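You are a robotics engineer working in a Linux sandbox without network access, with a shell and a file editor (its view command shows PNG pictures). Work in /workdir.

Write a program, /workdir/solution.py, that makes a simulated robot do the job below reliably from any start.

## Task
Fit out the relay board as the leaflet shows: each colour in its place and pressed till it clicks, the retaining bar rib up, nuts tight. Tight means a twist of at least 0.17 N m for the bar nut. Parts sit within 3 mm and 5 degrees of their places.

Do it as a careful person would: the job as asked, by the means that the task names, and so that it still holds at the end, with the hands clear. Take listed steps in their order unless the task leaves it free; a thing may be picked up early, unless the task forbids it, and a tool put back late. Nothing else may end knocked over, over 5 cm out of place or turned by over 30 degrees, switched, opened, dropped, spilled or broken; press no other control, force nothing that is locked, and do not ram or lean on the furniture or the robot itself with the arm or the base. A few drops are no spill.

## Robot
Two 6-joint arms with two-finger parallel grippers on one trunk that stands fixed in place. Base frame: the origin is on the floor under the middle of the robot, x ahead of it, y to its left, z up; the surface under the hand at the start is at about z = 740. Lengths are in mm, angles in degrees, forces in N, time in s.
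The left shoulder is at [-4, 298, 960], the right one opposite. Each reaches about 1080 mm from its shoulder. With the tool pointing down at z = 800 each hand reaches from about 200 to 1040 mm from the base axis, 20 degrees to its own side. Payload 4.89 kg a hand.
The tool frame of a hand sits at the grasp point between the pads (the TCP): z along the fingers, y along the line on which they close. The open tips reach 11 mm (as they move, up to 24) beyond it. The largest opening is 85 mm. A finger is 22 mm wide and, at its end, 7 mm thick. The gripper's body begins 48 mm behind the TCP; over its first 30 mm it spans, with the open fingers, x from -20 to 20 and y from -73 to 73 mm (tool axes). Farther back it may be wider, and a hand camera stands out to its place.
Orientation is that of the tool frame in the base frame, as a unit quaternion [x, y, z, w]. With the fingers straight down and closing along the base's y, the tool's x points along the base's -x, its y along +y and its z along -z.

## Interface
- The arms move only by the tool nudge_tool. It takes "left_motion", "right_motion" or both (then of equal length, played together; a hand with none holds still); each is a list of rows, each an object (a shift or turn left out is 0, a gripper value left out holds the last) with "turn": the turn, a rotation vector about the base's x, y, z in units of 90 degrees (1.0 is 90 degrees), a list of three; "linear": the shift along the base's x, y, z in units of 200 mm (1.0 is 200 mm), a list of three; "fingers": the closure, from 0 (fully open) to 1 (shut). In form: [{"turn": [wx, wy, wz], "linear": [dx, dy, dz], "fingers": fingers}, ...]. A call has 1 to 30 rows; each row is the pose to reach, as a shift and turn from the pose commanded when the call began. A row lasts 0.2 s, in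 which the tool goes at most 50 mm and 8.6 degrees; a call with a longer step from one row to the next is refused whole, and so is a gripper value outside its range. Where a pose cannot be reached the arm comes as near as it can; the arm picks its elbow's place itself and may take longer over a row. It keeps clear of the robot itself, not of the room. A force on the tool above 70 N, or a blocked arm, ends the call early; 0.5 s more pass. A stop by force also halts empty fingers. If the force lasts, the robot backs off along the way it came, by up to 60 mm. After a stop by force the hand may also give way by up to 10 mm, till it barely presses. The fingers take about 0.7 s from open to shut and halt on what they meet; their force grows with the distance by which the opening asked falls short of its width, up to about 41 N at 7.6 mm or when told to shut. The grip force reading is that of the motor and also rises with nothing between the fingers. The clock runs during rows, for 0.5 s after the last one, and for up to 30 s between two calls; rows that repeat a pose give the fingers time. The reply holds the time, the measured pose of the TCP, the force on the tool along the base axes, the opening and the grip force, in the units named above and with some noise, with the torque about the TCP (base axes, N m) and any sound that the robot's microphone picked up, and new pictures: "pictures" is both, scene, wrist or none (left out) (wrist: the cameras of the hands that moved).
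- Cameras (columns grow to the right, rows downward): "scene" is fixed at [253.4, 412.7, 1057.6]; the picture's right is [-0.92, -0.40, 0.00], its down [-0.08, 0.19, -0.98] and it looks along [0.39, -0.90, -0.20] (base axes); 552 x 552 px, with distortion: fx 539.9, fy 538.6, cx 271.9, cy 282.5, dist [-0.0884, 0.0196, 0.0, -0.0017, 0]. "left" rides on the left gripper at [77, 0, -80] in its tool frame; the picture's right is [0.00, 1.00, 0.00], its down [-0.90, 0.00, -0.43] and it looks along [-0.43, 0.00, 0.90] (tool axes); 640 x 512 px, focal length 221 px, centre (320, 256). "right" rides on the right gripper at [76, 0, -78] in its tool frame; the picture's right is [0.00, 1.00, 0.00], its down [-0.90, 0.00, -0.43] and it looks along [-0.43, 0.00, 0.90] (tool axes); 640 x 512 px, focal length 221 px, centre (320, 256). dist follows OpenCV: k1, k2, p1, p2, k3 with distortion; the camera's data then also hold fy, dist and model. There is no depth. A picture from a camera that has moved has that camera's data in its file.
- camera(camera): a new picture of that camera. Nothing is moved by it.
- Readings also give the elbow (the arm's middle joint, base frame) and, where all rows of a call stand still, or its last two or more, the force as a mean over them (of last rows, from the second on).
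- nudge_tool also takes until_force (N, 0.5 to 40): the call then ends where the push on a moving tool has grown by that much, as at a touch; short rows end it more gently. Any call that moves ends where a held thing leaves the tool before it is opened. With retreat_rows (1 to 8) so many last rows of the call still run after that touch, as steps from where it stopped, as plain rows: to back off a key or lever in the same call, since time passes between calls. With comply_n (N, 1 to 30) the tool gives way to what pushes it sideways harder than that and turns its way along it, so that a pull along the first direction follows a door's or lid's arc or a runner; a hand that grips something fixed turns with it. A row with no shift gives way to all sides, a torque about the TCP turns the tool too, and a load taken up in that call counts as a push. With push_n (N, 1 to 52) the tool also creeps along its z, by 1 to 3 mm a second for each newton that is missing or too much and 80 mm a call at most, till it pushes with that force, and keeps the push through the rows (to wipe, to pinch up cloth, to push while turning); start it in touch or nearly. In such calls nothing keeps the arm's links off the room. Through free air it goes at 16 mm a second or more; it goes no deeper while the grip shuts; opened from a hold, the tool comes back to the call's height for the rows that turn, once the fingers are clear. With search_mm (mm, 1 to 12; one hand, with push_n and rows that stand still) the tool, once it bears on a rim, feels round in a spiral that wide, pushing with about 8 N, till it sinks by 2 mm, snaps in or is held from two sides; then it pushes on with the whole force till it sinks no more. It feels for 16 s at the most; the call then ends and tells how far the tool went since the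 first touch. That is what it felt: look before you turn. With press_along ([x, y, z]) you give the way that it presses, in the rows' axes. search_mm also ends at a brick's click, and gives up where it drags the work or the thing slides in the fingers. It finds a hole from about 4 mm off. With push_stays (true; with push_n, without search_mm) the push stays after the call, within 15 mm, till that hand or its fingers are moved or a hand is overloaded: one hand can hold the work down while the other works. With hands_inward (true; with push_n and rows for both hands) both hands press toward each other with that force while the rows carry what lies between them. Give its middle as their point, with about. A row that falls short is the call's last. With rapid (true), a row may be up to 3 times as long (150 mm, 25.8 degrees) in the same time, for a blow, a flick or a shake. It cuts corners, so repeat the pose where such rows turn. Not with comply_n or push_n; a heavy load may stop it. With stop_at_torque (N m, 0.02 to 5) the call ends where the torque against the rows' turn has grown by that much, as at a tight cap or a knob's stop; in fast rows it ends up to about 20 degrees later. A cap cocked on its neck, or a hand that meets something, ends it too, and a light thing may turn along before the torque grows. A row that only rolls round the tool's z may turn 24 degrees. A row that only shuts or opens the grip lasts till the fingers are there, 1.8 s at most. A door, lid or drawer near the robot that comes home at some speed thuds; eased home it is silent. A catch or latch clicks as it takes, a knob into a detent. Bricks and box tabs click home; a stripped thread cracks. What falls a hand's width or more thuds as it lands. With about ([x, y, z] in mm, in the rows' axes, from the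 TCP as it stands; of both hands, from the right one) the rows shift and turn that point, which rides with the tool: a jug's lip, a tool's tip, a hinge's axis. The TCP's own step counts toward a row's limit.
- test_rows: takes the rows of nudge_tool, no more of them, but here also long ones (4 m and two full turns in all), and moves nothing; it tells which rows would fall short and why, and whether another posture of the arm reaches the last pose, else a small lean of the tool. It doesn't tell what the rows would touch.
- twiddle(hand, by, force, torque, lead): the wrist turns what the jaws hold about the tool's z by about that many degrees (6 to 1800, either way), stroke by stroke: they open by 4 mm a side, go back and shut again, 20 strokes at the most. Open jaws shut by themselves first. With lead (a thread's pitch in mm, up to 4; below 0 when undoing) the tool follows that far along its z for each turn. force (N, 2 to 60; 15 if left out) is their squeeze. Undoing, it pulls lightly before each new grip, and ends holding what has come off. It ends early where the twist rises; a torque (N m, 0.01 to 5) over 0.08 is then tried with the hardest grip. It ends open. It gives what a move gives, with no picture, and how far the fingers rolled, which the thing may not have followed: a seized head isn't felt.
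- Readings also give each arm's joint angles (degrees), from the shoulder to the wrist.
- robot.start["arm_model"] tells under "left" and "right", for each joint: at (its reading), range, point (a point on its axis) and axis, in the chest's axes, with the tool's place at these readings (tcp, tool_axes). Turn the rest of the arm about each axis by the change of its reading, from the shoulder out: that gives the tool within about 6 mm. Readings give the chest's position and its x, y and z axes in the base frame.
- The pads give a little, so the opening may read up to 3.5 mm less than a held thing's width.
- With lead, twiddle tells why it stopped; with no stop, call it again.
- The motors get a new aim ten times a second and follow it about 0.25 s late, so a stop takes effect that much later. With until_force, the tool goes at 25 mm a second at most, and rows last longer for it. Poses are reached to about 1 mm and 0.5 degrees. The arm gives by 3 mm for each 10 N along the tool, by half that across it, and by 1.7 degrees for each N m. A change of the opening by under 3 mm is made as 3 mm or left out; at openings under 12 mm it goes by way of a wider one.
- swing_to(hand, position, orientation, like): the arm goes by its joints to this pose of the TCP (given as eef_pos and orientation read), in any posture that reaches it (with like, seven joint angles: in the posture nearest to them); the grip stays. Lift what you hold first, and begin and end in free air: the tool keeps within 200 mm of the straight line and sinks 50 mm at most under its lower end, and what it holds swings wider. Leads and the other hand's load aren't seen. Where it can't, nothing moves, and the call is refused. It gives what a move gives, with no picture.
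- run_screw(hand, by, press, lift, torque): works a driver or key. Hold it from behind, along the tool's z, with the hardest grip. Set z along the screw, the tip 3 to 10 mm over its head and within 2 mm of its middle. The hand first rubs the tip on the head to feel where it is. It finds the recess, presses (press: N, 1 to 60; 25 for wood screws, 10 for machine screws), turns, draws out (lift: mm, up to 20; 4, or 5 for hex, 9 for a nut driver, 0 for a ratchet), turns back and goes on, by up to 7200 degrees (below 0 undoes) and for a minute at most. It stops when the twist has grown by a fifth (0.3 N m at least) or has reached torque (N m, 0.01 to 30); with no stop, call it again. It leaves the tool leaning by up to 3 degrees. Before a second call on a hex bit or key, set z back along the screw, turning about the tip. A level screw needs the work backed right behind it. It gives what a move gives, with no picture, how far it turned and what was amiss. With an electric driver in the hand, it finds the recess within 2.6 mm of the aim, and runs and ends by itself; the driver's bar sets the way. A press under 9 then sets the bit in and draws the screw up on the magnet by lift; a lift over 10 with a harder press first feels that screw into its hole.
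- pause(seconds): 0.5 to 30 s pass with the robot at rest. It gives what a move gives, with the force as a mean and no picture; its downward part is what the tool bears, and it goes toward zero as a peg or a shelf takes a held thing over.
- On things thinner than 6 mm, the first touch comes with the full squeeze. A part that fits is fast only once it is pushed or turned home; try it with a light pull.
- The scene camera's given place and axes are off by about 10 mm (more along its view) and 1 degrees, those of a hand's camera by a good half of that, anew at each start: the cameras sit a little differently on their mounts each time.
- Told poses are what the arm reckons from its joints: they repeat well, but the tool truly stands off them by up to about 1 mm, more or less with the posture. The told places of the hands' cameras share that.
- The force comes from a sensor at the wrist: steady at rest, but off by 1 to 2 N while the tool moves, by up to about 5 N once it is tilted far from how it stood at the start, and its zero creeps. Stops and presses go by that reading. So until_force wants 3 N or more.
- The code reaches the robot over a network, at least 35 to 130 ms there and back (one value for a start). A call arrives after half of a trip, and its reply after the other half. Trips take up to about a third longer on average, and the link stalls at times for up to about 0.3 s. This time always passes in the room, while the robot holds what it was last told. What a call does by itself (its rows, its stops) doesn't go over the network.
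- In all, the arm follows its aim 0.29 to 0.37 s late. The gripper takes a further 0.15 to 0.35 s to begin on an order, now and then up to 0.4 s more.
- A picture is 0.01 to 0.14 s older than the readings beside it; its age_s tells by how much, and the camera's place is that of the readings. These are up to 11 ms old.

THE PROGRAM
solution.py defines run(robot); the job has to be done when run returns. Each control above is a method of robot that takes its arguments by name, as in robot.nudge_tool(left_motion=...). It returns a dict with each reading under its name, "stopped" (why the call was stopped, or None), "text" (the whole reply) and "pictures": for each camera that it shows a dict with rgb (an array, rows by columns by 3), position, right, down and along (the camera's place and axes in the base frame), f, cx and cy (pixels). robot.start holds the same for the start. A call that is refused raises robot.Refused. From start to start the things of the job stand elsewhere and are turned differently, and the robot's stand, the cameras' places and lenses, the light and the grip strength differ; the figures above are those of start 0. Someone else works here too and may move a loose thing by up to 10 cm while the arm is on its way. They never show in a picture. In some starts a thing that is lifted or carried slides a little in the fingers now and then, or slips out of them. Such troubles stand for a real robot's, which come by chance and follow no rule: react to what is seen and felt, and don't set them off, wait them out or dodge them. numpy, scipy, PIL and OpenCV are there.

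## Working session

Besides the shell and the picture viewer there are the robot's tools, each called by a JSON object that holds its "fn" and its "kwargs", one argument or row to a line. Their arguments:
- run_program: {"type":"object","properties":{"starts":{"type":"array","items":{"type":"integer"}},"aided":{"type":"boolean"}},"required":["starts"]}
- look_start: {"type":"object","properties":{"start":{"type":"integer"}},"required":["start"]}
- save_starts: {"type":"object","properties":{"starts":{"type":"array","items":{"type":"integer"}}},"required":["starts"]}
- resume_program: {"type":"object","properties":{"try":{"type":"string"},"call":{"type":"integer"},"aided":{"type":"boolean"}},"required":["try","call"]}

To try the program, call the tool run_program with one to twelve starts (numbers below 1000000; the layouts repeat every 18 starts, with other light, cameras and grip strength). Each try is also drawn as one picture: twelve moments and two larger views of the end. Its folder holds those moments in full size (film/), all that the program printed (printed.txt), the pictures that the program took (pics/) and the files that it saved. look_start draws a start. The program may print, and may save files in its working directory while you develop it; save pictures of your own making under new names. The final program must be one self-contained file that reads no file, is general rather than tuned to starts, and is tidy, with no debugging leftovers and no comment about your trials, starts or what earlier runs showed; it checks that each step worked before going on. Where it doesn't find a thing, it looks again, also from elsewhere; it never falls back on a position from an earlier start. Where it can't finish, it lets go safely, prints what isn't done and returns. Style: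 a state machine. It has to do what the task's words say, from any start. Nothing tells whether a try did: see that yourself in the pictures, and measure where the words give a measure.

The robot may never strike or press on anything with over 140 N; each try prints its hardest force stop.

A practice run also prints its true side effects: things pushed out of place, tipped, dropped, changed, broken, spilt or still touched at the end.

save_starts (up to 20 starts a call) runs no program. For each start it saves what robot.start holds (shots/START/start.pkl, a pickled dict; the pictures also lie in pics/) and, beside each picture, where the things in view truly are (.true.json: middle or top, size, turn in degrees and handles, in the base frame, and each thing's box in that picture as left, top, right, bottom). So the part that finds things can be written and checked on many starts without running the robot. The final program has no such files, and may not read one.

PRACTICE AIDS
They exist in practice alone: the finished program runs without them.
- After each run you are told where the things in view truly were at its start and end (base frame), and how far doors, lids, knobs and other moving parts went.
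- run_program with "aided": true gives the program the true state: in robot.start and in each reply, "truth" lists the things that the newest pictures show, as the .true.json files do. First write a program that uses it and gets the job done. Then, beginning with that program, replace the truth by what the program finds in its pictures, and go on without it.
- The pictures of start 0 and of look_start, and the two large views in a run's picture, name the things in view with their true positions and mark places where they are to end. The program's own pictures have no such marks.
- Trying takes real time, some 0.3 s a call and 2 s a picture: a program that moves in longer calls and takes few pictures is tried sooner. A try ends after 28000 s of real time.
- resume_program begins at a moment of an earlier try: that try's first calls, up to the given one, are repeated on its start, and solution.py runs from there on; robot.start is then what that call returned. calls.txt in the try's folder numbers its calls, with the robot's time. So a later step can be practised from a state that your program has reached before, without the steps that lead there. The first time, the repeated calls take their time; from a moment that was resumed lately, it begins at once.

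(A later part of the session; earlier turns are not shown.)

{"fn": "run_program", "kwargs": {
  "starts": [407,408,409,410,411,413,415,416]
}}

```text
start 407: the program ran to its end; ended at 1870 s after 496 calls; force stops 1, the hardest at 70 N; side effects: none; picture: runs/053_start407/film.png
truly, at the start (base frame, mm): retaining bar middle [497.0, -244.0, 759.0], turned 39.0 degrees; pillar middle [511.0, -590.0, 762.0], turned -66.0 degrees; pillar middle [721.0, -386.0, 762.0], turned 141.0 degrees; orange relay middle [822.0, -12.0, 750.0], turned 11.0 degrees; blue relay middle [707.0, -65.0, 750.0], turned 144.0 degrees; blue relay middle [546.0, -43.0, 750.0], turned 16.0 degrees; orange relay middle [649.0, -155.0, 750.0], turned -58.0 degrees; red fuse plug middle [775.0, -388.0, 746.0], turned -111.0 degrees; yellow fuse plug middle [444.0, -95.0, 746.0], turned 43.0 degrees; brown fuse plug middle [469.0, -23.0, 746.0], turned -5.0 degrees; green terminal block middle [579.0, -621.0, 748.0], turned 56.0 degrees; green terminal block middle [582.0, -459.0, 748.0], turned 20.0 degrees; grey terminal block middle [455.0, -423.0, 748.0], turned -133.0 degrees; green terminal block middle [710.0, -528.0, 748.0], turned -177.0 degrees; bar nut middle [642.0, -563.0, 748.0], turned 61.0 degrees; bar nut middle [517.0, -489.0, 748.0], turned -83.0 degrees
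truly, at the end (base frame, mm): retaining bar middle [672.0, -310.0, 806.0], turned -90.0 degrees; pillar middle [672.0, -418.0, 776.0], turned -22.0 degrees; pillar middle [672.0, -202.0, 776.0], turned -127.0 degrees; orange relay middle [672.0, -382.0, 774.0], turned 90.0 degrees; blue relay middle [672.0, -286.0, 774.0], turned -90.0 degrees; blue relay middle [672.0, -334.0, 774.0], turned -90.0 degrees; orange relay middle [672.0, -238.0, 774.0], turned 90.0 degrees; red fuse plug middle [625.0, -255.0, 767.0], turned -89.0 degrees; yellow fuse plug middle [625.0, -310.0, 767.0], turned -90.0 degrees; brown fuse plug middle [625.0, -365.0, 767.0], turned -90.0 degrees; green terminal block middle [582.0, -388.0, 766.0], turned -90.0 degrees; green terminal block middle [582.0, -232.0, 766.0], turned -90.0 degrees; grey terminal block middle [582.0, -336.0, 766.0], turned -90.0 degrees; green terminal block middle [582.0, -284.0, 766.0], turned -90.0 degrees; bar nut middle [672.0, -418.0, 812.0], turned 18.0 degrees; bar nut middle [672.0, -202.0, 812.0], turned 176.0 degrees
done: orange relay in K1
done: blue relay in K2
done: blue relay in K3
done: orange relay in K4
done: red fuse in F1
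done: yellow fuse in F2
done: brown fuse in F3
plug_in: a move was stopped: stopped in row 15 (right hand): the force on the tool passed its limit at 70 N (the readings are from after the stop); the commanded pose is now the measured one
done: green terminal in X1
done: green terminal in X2
done: grey terminal in X3
done: green terminal in X4
done: white pillar on the left stud
done: white pillar on the right stud
done: metal bar on the pillars
done: black nut on the left stud
done: black nut on the right stud

start 408: the program ran to its end; ended at 1801 s after 483 calls; force stops 0; side effects: none; picture: runs/053_start408/film.png
truly, at the start (base frame, mm): retaining bar middle [485.0, -310.0, 761.0], turned -90.0 degrees; pillar middle [618.0, -607.0, 762.0], turned 156.0 degrees; pillar middle [732.0, -367.0, 762.0], turned 68.0 degrees; orange relay middle [732.0, -311.0, 750.0], turned -61.0 degrees; blue relay middle [519.0, -74.0, 750.0], turned 91.0 degrees; blue relay middle [438.0, -87.0, 750.0], turned 86.0 degrees; orange relay middle [703.0, -83.0, 750.0], turned 168.0 degrees; red fuse plug middle [612.0, -98.0, 746.0], turned 78.0 degrees; yellow fuse plug middle [434.0, -273.0, 746.0], turned -158.0 degrees; brown fuse plug middle [512.0, 7.0, 746.0], turned -165.0 degrees; green terminal block middle [564.0, -490.0, 748.0], turned -123.0 degrees; green terminal block middle [806.0, -465.0, 748.0], turned -80.0 degrees; grey terminal block middle [433.0, -227.0, 748.0], turned -88.0 degrees; green terminal block middle [502.0, -587.0, 748.0], turned 179.0 degrees; bar nut middle [554.0, -157.0, 748.0], turned -78.0 degrees; bar nut middle [656.0, -498.0, 748.0], turned -123.0 degrees
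truly, at the end (base frame, mm): retaining bar middle [672.0, -310.0, 806.0], turned -90.0 degrees; pillar middle [672.0, -417.0, 776.0], turned -158.0 degrees; pillar middle [672.0, -202.0, 776.0], turned 158.0 degrees; orange relay middle [672.0, -382.0, 774.0], turned -90.0 degrees; blue relay middle [672.0, -286.0, 774.0], turned -90.0 degrees; blue relay middle [672.0, -334.0, 774.0], turned -90.0 degrees; orange relay middle [672.0, -238.0, 774.0], turned -90.0 degrees; red fuse plug middle [625.0, -255.0, 767.0], turned -89.0 degrees; yellow fuse plug middle [625.0, -310.0, 767.0], turned -89.0 degrees; brown fuse plug middle [625.0, -365.0, 767.0], turned -90.0 degrees; green terminal block middle [582.0, -232.0, 766.0], turned -90.0 degrees; green terminal block middle [582.0, -284.0, 766.0], turned -90.0 degrees; grey terminal block middle [582.0, -336.0, 766.0], turned -90.0 degrees; green terminal block middle [582.0, -388.0, 766.0], turned -90.0 degrees; bar nut middle [672.0, -202.0, 812.0], turned -177.0 degrees; bar nut middle [672.0, -418.0, 812.0], turned -123.0 degrees
done: orange relay in K1
done: blue relay in K2
study: the blue relay is not where it seemed to be
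done: blue relay in K3
done: orange relay in K4
done: red fuse in F1
done: yellow fuse in F2
done: brown fuse in F3
done: green terminal in X1
done: green terminal in X2
done: grey terminal in X3
done: green terminal in X4
done: white pillar on the left stud
done: white pillar on the right stud
done: metal bar on the pillars
done: black nut on the left stud
done: black nut on the right stud

start 409: the program ran to its end; ended at 1809 s after 499 calls; force stops 1, the hardest at 70 N; side effects: none; picture: runs/053_start409/film.png
truly, at the start (base frame, mm): retaining bar middle [585.0, -310.0, 761.0], turned -90.0 degrees; pillar middle [525.0, -371.0, 762.0], turned 88.0 degrees; pillar middle [701.0, -560.0, 762.0], turned -176.0 degrees; orange relay middle [771.0, -143.0, 750.0], turned 163.0 degrees; blue relay middle [611.0, -49.0, 750.0], turned 64.0 degrees; blue relay middle [611.0, -127.0, 750.0], turned 119.0 degrees; orange relay middle [525.0, -155.0, 750.0], turned -152.0 degrees; red fuse plug middle [570.0, -477.0, 746.0], turned 158.0 degrees; yellow fuse plug middle [790.0, -80.0, 746.0], turned 13.0 degrees; brown fuse plug middle [722.0, -19.0, 746.0], turned 65.0 degrees; green terminal block middle [646.0, -543.0, 748.0], turned 62.0 degrees; green terminal block middle [624.0, -481.0, 748.0], turned 23.0 degrees; grey terminal block middle [873.0, -237.0, 748.0], turned 11.0 degrees; green terminal block middle [637.0, -202.0, 748.0], turned 78.0 degrees; bar nut middle [590.0, -532.0, 748.0], turned -23.0 degrees; bar nut middle [635.0, -396.0, 748.0], turned -17.0 degrees
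truly, at the end (base frame, mm): retaining bar middle [771.0, -310.0, 806.0], turned -90.0 degrees; pillar middle [772.0, -202.0, 776.0], turned 178.0 degrees; pillar middle [772.0, -418.0, 776.0], turned -146.0 degrees; orange relay middle [772.0, -238.0, 774.0], turned 91.0 degrees; blue relay middle [772.0, -334.0, 774.0], turned -90.0 degrees; blue relay middle [772.0, -286.0, 774.0], turned -90.0 degrees; orange relay middle [772.0, -382.0, 774.0], turned 90.0 degrees; red fuse plug middle [725.0, -255.0, 767.0], turned -90.0 degrees; yellow fuse plug middle [725.0, -310.0, 767.0], turned -90.0 degrees; brown fuse plug middle [725.0, -365.0, 767.0], turned -90.0 degrees; green terminal block middle [682.0, -388.0, 766.0], turned -89.0 degrees; green terminal block middle [682.0, -284.0, 766.0], turned -90.0 degrees; grey terminal block middle [682.0, -336.0, 766.0], turned -90.0 degrees; green terminal block middle [682.0, -232.0, 766.0], turned -90.0 degrees; bar nut middle [772.0, -418.0, 812.0], turned -26.0 degrees; bar nut middle [772.0, -202.0, 812.0], turned -37.0 degrees
find_board: the board is not plain to see yet
done: orange relay in K1
done: blue relay in K2
done: blue relay in K3
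done: orange relay in K4
done: red fuse in F1
done: yellow fuse in F2
done: brown fuse in F3
done: green terminal in X1
plug_in: a move was stopped: stopped in row 16 (right hand): the force on the tool passed its limit at 70 N (the readings are from after the stop); the commanded pose is now the measured one
done: green terminal in X2
done: grey terminal in X3
done: green terminal in X4
done: white pillar on the left stud
done: white pillar on the right stud
done: metal bar on the pillars
done: black nut on the left stud
done: black nut on the right stud

start 410: the program ran to its end; ended at 1782 s after 465 calls; force stops 0; side effects: none; picture: runs/053_start410/film.png
truly, at the start (base frame, mm): retaining bar middle [447.0, -317.0, 747.0], turned -91.0 degrees; pillar middle [426.0, -710.0, 762.0], turned 78.0 degrees; pillar middle [731.0, -488.0, 762.0], turned -73.0 degrees; orange relay middle [572.0, -102.0, 750.0], turned -10.0 degrees; blue relay middle [476.0, -25.0, 750.0], turned -159.0 degrees; blue relay middle [451.0, -100.0, 750.0], turned 122.0 degrees; orange relay middle [641.0, -195.0, 750.0], turned -64.0 degrees; red fuse plug middle [589.0, -17.0, 746.0], turned -89.0 degrees; yellow fuse plug middle [552.0, -207.0, 746.0], turned -62.0 degrees; brown fuse plug middle [703.0, -165.0, 746.0], turned 173.0 degrees; green terminal block middle [682.0, -643.0, 748.0], turned -137.0 degrees; green terminal block middle [478.0, -574.0, 748.0], turned 70.0 degrees; grey terminal block middle [488.0, -479.0, 748.0], turned 94.0 degrees; green terminal block middle [682.0, -698.0, 748.0], turned -57.0 degrees; bar nut middle [615.0, -533.0, 748.0], turned -63.0 degrees; bar nut middle [750.0, -417.0, 748.0], turned -103.0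 degrees
truly, at the end (base frame, mm): retaining bar middle [672.0, -361.0, 806.0], turned -90.0 degrees; pillar middle [672.0, -468.0, 776.0], turned 138.0 degrees; pillar middle [672.0, -252.0, 776.0], turned 20.0 degrees; orange relay middle [672.0, -432.0, 774.0], turned -90.0 degrees; blue relay middle [672.0, -384.0, 774.0], turned 90.0 degrees; blue relay middle [672.0, -336.0, 774.0], turned -90.0 degrees; orange relay middle [672.0, -288.0, 774.0], turned 90.0 degrees; red fuse plug middle [625.0, -305.0, 767.0], turned -90.0 degrees; yellow fuse plug middle [625.0, -360.0, 767.0], turned -90.0 degrees; brown fuse plug middle [625.0, -415.0, 767.0], turned -90.0 degrees; green terminal block middle [582.0, -334.0, 766.0], turned -90.0 degrees; green terminal block middle [582.0, -282.0, 766.0], turned -90.0 degrees; grey terminal block middle [582.0, -386.0, 766.0], turned -90.0 degrees; green terminal block middle [582.0, -438.0, 766.0], turned -90.0 degrees; bar nut middle [672.0, -468.0, 812.0], turned -116.0 degrees; bar nut middle [672.0, -252.0, 812.0], turned -46.0 degrees
done: orange relay in K1
done: blue relay in K2
done: blue relay in K3
done: orange relay in K4
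done: red fuse in F1
done: yellow fuse in F2
done: brown fuse in F3
done: green terminal in X1
done: green terminal in X2
done: grey terminal in X3
done: green terminal in X4
done: white pillar on the left stud
done: white pillar on the right stud
done: metal bar on the pillars
done: black nut on the left stud
done: black nut on the right stud

start 411: the program ran to its end; ended at 1768 s after 483 calls; force stops 0; side effects: none; picture: runs/053_start411/film.png
truly, at the start (base frame, mm): retaining bar middle [604.0, -390.0, 761.0], turned 90.0 degrees; pillar middle [572.0, -700.0, 762.0], turned 45.0 degrees; pillar middle [658.0, -529.0, 762.0], turned 8.0 degrees; orange relay middle [680.0, -201.0, 750.0], turned 77.0 degrees; blue relay middle [594.0, -119.0, 750.0], turned -131.0 degrees; blue relay middle [711.0, -124.0, 750.0], turned -132.0 degrees; orange relay middle [522.0, -240.0, 750.0], turned -59.0 degrees; red fuse plug middle [463.0, -218.0, 746.0], turned 3.0 degrees; yellow fuse plug middle [533.0, -98.0, 746.0], turned 101.0 degrees; brown fuse plug middle [462.0, -123.0, 746.0], turned 129.0 degrees; green terminal block middle [743.0, -344.0, 748.0], turned 53.0 degrees; green terminal block middle [528.0, -580.0, 748.0], turned -175.0 degrees; grey terminal block middle [499.0, -495.0, 748.0], turned 75.0 degrees; green terminal block middle [436.0, -661.0, 748.0], turned -56.0 degrees; bar nut middle [499.0, -325.0, 748.0], turned -160.0 degrees; bar nut middle [731.0, -493.0, 748.0], turned -92.0 degrees
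truly, at the end (base frame, mm): retaining bar middle [672.0, -361.0, 806.0], turned 90.0 degrees; pillar middle [672.0, -468.0, 776.0], turned 90.0 degrees; pillar middle [672.0, -252.0, 776.0], turned 68.0 degrees; orange relay middle [672.0, -432.0, 774.0], turned -90.0 degrees; blue relay middle [672.0, -384.0, 774.0], turned -90.0 degrees; blue relay middle [672.0, -336.0, 774.0], turned 90.0 degrees; orange relay middle [672.0, -288.0, 774.0], turned -90.0 degrees; red fuse plug middle [625.0, -305.0, 767.0], turned -90.0 degrees; yellow fuse plug middle [625.0, -360.0, 767.0], turned 91.0 degrees; brown fuse plug middle [625.0, -415.0, 767.0], turned 89.0 degrees; green terminal block middle [582.0, -282.0, 766.0], turned -89.0 degrees; green terminal block middle [582.0, -334.0, 766.0], turned -90.0 degrees; grey terminal block middle [582.0, -386.0, 766.0], turned 90.0 degrees; green terminal block middle [582.0, -438.0, 766.0], turned -90.0 degrees; bar nut middle [672.0, -252.0, 812.0], turned 88.0 degrees; bar nut middle [672.0, -468.0, 812.0], turned -136.0 degrees
find_board: the board is not plain to see yet
done: orange relay in K1
done: blue relay in K2
done: blue relay in K3
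done: orange relay in K4
done: red fuse in F1
done: yellow fuse in F2
done: brown fuse in F3
done: green terminal in X1
done: green terminal in X2
done: grey terminal in X3
done: green terminal in X4
done: white pillar on the left stud
done: white pillar on the right stud
done: metal bar on the pillars
done: black nut on the left stud
done: black nut on the right stud

start 413: the program ran to its end; ended at 1848 s after 490 calls; force stops 0; side effects: none; picture: runs/053_start413/film.png
truly, at the start (base frame, mm): retaining bar middle [512.0, -363.0, 749.0], turned 83.0 degrees; pillar middle [592.0, -204.0, 762.0], turned -54.0 degrees; pillar middle [621.0, -509.0, 762.0], turned 8.0 degrees; orange relay middle [811.0, -399.0, 750.0], turned -166.0 degrees; blue relay middle [714.0, -92.0, 750.0], turned -15.0 degrees; blue relay middle [736.0, -152.0, 750.0], turned 27.0 degrees; orange relay middle [607.0, -100.0, 750.0], turned 75.0 degrees; red fuse plug middle [666.0, -148.0, 746.0], turned 45.0 degrees; yellow fuse plug middle [569.0, -33.0, 746.0], turned 132.0 degrees; brown fuse plug middle [651.0, 40.0, 746.0], turned 32.0 degrees; green terminal block middle [583.0, -367.0, 748.0], turned 42.0 degrees; green terminal block middle [773.0, -496.0, 748.0], turned -113.0 degrees; grey terminal block middle [589.0, -267.0, 748.0], turned -179.0 degrees; green terminal block middle [759.0, -553.0, 748.0], turned 158.0 degrees; bar nut middle [600.0, -584.0, 748.0], turned 34.0 degrees; bar nut middle [782.0, -219.0, 748.0], turned -117.0 degrees
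truly, at the end (base frame, mm): retaining bar middle [721.0, -310.0, 806.0], turned 90.0 degrees; pillar middle [722.0, -202.0, 776.0], turned 21.0 degrees; pillar middle [722.0, -418.0, 776.0], turned 37.0 degrees; orange relay middle [722.0, -382.0, 774.0], turned 89.0 degrees; blue relay middle [722.0, -286.0, 774.0], turned -90.0 degrees; blue relay middle [722.0, -334.0, 774.0], turned 89.0 degrees; orange relay middle [722.0, -238.0, 774.0], turned -90.0 degrees; red fuse plug middle [675.0, -255.0, 767.0], turned -90.0 degrees; yellow fuse plug middle [675.0, -310.0, 767.0], turned 90.0 degrees; brown fuse plug middle [675.0, -365.0, 767.0], turned 91.0 degrees; green terminal block middle [632.0, -232.0, 766.0], turned -90.0 degrees; green terminal block middle [632.0, -284.0, 766.0], turned -91.0 degrees; grey terminal block middle [632.0, -336.0, 766.0], turned -90.0 degrees; green terminal block middle [632.0, -388.0, 766.0], turned -90.0 degrees; bar nut middle [722.0, -418.0, 812.0], turned -65.0 degrees; bar nut middle [722.0, -202.0, 812.0], turned -138.0 degrees
done: orange relay in K1
done: blue relay in K2
done: blue relay in K3
done: orange relay in K4
done: red fuse in F1
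done: yellow fuse in F2
done: brown fuse in F3
done: green terminal in X1
done: green terminal in X2
done: grey terminal in X3
done: green terminal in X4
done: white pillar on the left stud
done: white pillar on the right stud
done: metal bar on the pillars
done: black nut on the left stud
done: black nut on the right stud

start 415: the program ran to its end; ended at 1880 s after 507 calls; force stops 0; side effects: none; picture: runs/053_start415/film.png
truly, at the start (base frame, mm): retaining bar middle [577.0, -500.0, 758.0], turned 132.0 degrees; pillar middle [499.0, -713.0, 762.0], turned -132.0 degrees; pillar middle [462.0, -662.0, 762.0], turned -103.0 degrees; orange relay middle [739.0, -264.0, 750.0], turned -3.0 degrees; blue relay middle [729.0, -325.0, 750.0], turned 108.0 degrees; blue relay middle [618.0, -174.0, 750.0], turned 80.0 degrees; orange relay middle [539.0, -97.0, 750.0], turned -11.0 degrees; red fuse plug middle [754.0, -463.0, 746.0], turned 61.0 degrees; yellow fuse plug middle [441.0, -141.0, 746.0], turned -107.0 degrees; brown fuse plug middle [720.0, -150.0, 746.0], turned -10.0 degrees; green terminal block middle [441.0, -569.0, 748.0], turned 39.0 degrees; green terminal block middle [539.0, -688.0, 748.0], turned -90.0 degrees; grey terminal block middle [665.0, -651.0, 748.0], turned 135.0 degrees; green terminal block middle [428.0, -470.0, 748.0], turned 98.0 degrees; bar nut middle [720.0, -729.0, 748.0], turned 164.0 degrees; bar nut middle [737.0, -655.0, 748.0], turned -83.0 degrees
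truly, at the end (base frame, mm): retaining bar middle [671.0, -359.0, 806.0], turned -90.0 degrees; pillar middle [672.0, -468.0, 776.0], turned -87.0 degrees; pillar middle [672.0, -252.0, 776.0], turned 18.0 degrees; orange relay middle [672.0, -432.0, 774.0], turned -90.0 degrees; blue relay middle [672.0, -336.0, 774.0], turned -90.0 degrees; blue relay middle [672.0, -384.0, 774.0], turned -90.0 degrees; orange relay middle [672.0, -288.0, 774.0], turned 90.0 degrees; red fuse plug middle [625.0, -305.0, 767.0], turned -89.0 degrees; yellow fuse plug middle [625.0, -360.0, 767.0], turned -90.0 degrees; brown fuse plug middle [625.0, -415.0, 767.0], turned -90.0 degrees; green terminal block middle [582.0, -334.0, 766.0], turned -91.0 degrees; green terminal block middle [582.0, -438.0, 766.0], turned -90.0 degrees; grey terminal block middle [582.0, -386.0, 766.0], turned -91.0 degrees; green terminal block middle [582.0, -282.0, 766.0], turned -90.0 degrees; bar nut middle [672.0, -468.0, 812.0], turned 178.0 degrees; bar nut middle [672.0, -252.0, 812.0], turned 169.0 degrees
done: orange relay in K1
done: blue relay in K2
done: blue relay in K3
done: orange relay in K4
done: red fuse in F1
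done: yellow fuse in F2
done: brown fuse in F3
done: green terminal in X1
done: green terminal in X2
done: grey terminal in X3
done: green terminal in X4
done: white pillar on the left stud
done: white pillar on the right stud
done: metal bar on the pillars
done: black nut on the left stud
done: black nut on the right stud

start 416: the program ran to its end; ended at 1949 s after 530 calls; force stops 0; side effects: none; picture: runs/053_start416/film.png
truly, at the start (base frame, mm): retaining bar middle [704.0, 194.0, 761.0], turned -45.0 degrees; pillar middle [1029.0, 190.0, 762.0], turned 47.0 degrees; pillar middle [1019.0, 272.0, 762.0], turned -21.0 degrees; orange relay middle [921.0, 355.0, 750.0], turned 135.0 degrees; blue relay middle [848.0, 421.0, 750.0], turned 84.0 degrees; blue relay middle [540.0, 332.0, 750.0], turned -160.0 degrees; orange relay middle [641.0, 168.0, 750.0], turned 84.0 degrees; red fuse plug middle [691.0, 480.0, 746.0], turned 122.0 degrees; yellow fuse plug middle [623.0, 373.0, 746.0], turned -3.0 degrees; brown fuse plug middle [637.0, 615.0, 746.0], turned -177.0 degrees; green terminal block middle [664.0, 416.0, 748.0], turned -2.0 degrees; green terminal block middle [781.0, 51.0, 748.0], turned 86.0 degrees; grey terminal block middle [880.0, 148.0, 748.0], turned 95.0 degrees; green terminal block middle [1054.0, 227.0, 748.0], turned -60.0 degrees; bar nut middle [996.0, 109.0, 748.0], turned 64.0 degrees; bar nut middle [739.0, 94.0, 748.0], turned 51.0 degrees
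truly, at the end (base frame, mm): retaining bar middle [837.0, 327.0, 806.0], turned -45.0 degrees; pillar middle [912.0, 250.0, 776.0], turned 62.0 degrees; pillar middle [759.0, 403.0, 776.0], turned 83.0 degrees; orange relay middle [785.0, 378.0, 774.0], turned -45.0 degrees; blue relay middle [819.0, 344.0, 774.0], turned -45.0 degrees; blue relay middle [853.0, 310.0, 774.0], turned -45.0 degrees; orange relay middle [887.0, 276.0, 774.0], turned 135.0 degrees; red fuse plug middle [764.0, 332.0, 767.0], turned -45.0 degrees; yellow fuse plug middle [803.0, 293.0, 767.0], turned 136.0 degrees; brown fuse plug middle [842.0, 255.0, 767.0], turned -45.0 degrees; green terminal block middle [717.0, 318.0, 766.0], turned -45.0 degrees; green terminal block middle [754.0, 281.0, 766.0], turned -45.0 degrees; grey terminal block middle [791.0, 245.0, 766.0], turned -45.0 degrees; green terminal block middle [827.0, 208.0, 766.0], turned -46.0 degrees; bar nut middle [912.0, 250.0, 812.0], turned 37.0 degrees; bar nut middle [759.0, 403.0, 812.0], turned 87.0 degrees
done: orange relay in K1
done: blue relay in K2
done: blue relay in K3
done: orange relay in K4
done: red fuse in F1
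done: yellow fuse in F2
done: brown fuse in F3
done: green terminal in X1
done: green terminal in X2
done: grey terminal in X3
done: green terminal in X4
done: white pillar on the left stud
done: white pillar on the right stud
done: metal bar on the pillars
done: black nut on the left stud
done: black nut on the right stud
```

View /workdir/runs/053_start407/film.png

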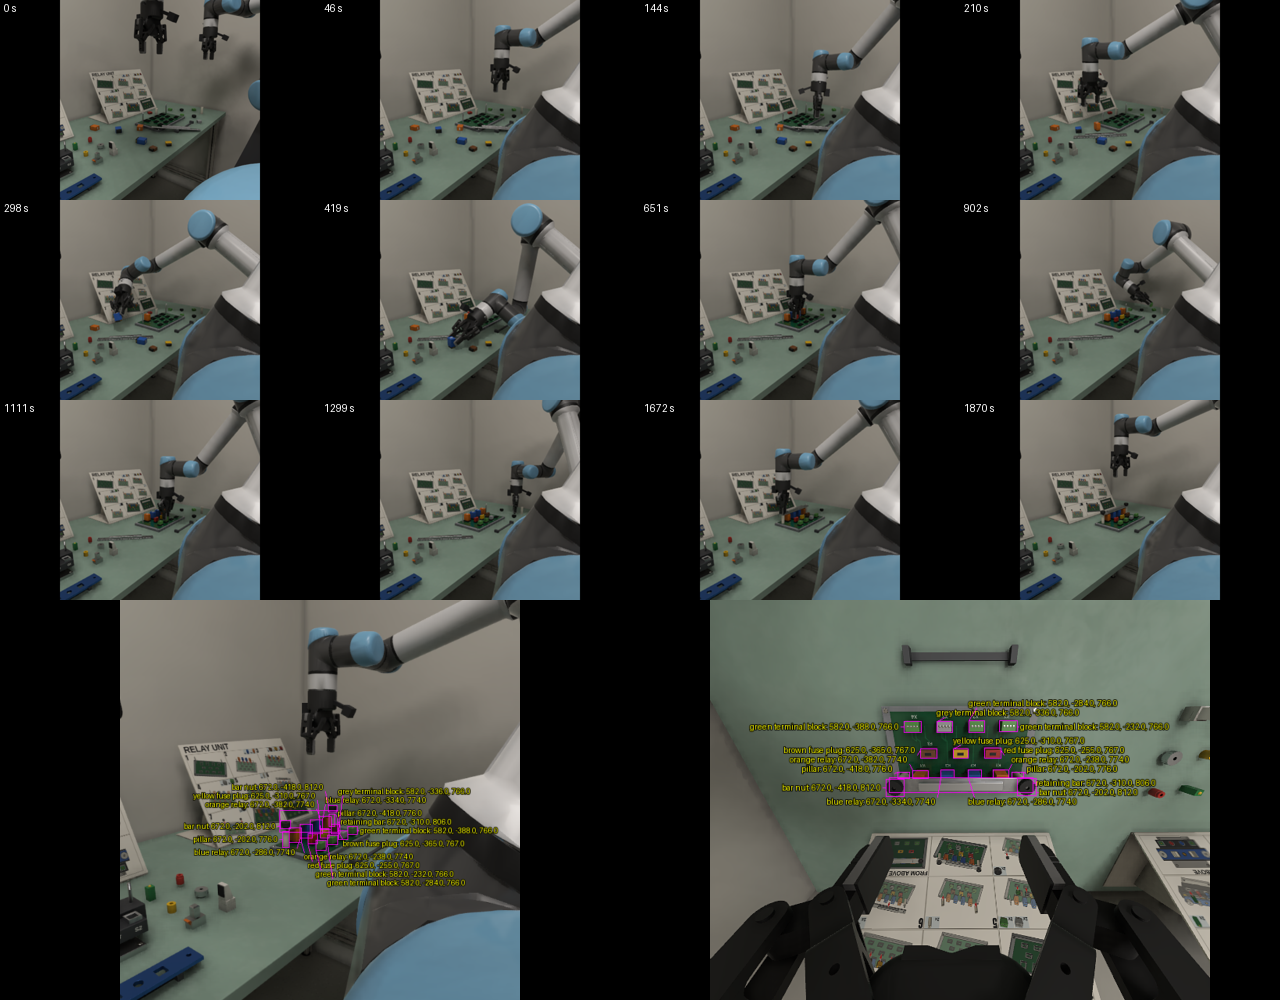

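```bash
cd /workdir; md5sum solution.py bak/solution_17.py runs/053_start407/solution.py runs/052_start400/solution.py; grep -nE "open\(|pickle|truth|start ?[0-9]{2,}|import " solution.py; for r in runs/052_* runs/053_*; do echo "$(basename $r) done=$(grep -c '^done' $r/printed.txt) notdone=$(grep -c '^not done' $r/printed.txt) slips=$(grep -cE 'left the (tool|fingers)' $r/printed.txt) missed=$(grep -c 'fingers shut to' $r/printed.txt) moved=$(grep -c 'is not where' $r/printed.txt) force=$(grep -c 'passed its limit' $r/printed.txt)"; done
```

```text
4c179305e784af751c4fa0481ddc30c1  solution.py
4c179305e784af751c4fa0481ddc30c1  bak/solution_17.py
4c179305e784af751c4fa0481ddc30c1  runs/053_start407/solution.py
4c179305e784af751c4fa0481ddc30c1  runs/052_start400/solution.py
8:import collections
9:import functools
10:import itertools
11:import math
12:from dataclasses import dataclass, field, replace
13:from typing import NamedTuple
15:import cv2
16:import numpy as np
17:from scipy import ndimage
18:from scipy.optimize import least_squares
19:from scipy.spatial.transform import Rotation
052_start399 done=16 notdone=0 slips=1 missed=0 moved=0 force=0
052_start400 done=16 notdone=0 slips=0 missed=0 moved=0 force=0
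052_start401 done=16 notdone=0 slips=2 missed=0 moved=0 force=0
052_start402 done=16 notdone=0 slips=0 missed=1 moved=0 force=0
052_start403 done=16 notdone=0 slips=0 missed=0 moved=0 force=0
052_start404 done=16 notdone=0 slips=2 missed=0 moved=1 force=0
052_start405 done=16 notdone=0 slips=0 missed=0 moved=0 force=0
052_start406 done=16 notdone=0 slips=0 missed=0 moved=0 force=0
053_start407 done=16 notdone=0 slips=0 missed=0 moved=0 force=1
053_start408 done=16 notdone=0 slips=0 missed=0 moved=1 force=0
053_start409 done=16 notdone=0 slips=0 missed=0 moved=0 force=1
053_start410 done=16 notdone=0 slips=0 missed=0 moved=0 force=0
053_start411 done=16 notdone=0 slips=0 missed=0 moved=0 force=0
053_start413 done=16 notdone=0 slips=0 missed=0 moved=0 force=0
053_start415 done=16 notdone=0 slips=0 missed=0 moved=0 force=0
053_start416 done=16 notdone=0 slips=0 missed=0 moved=0 force=0
```

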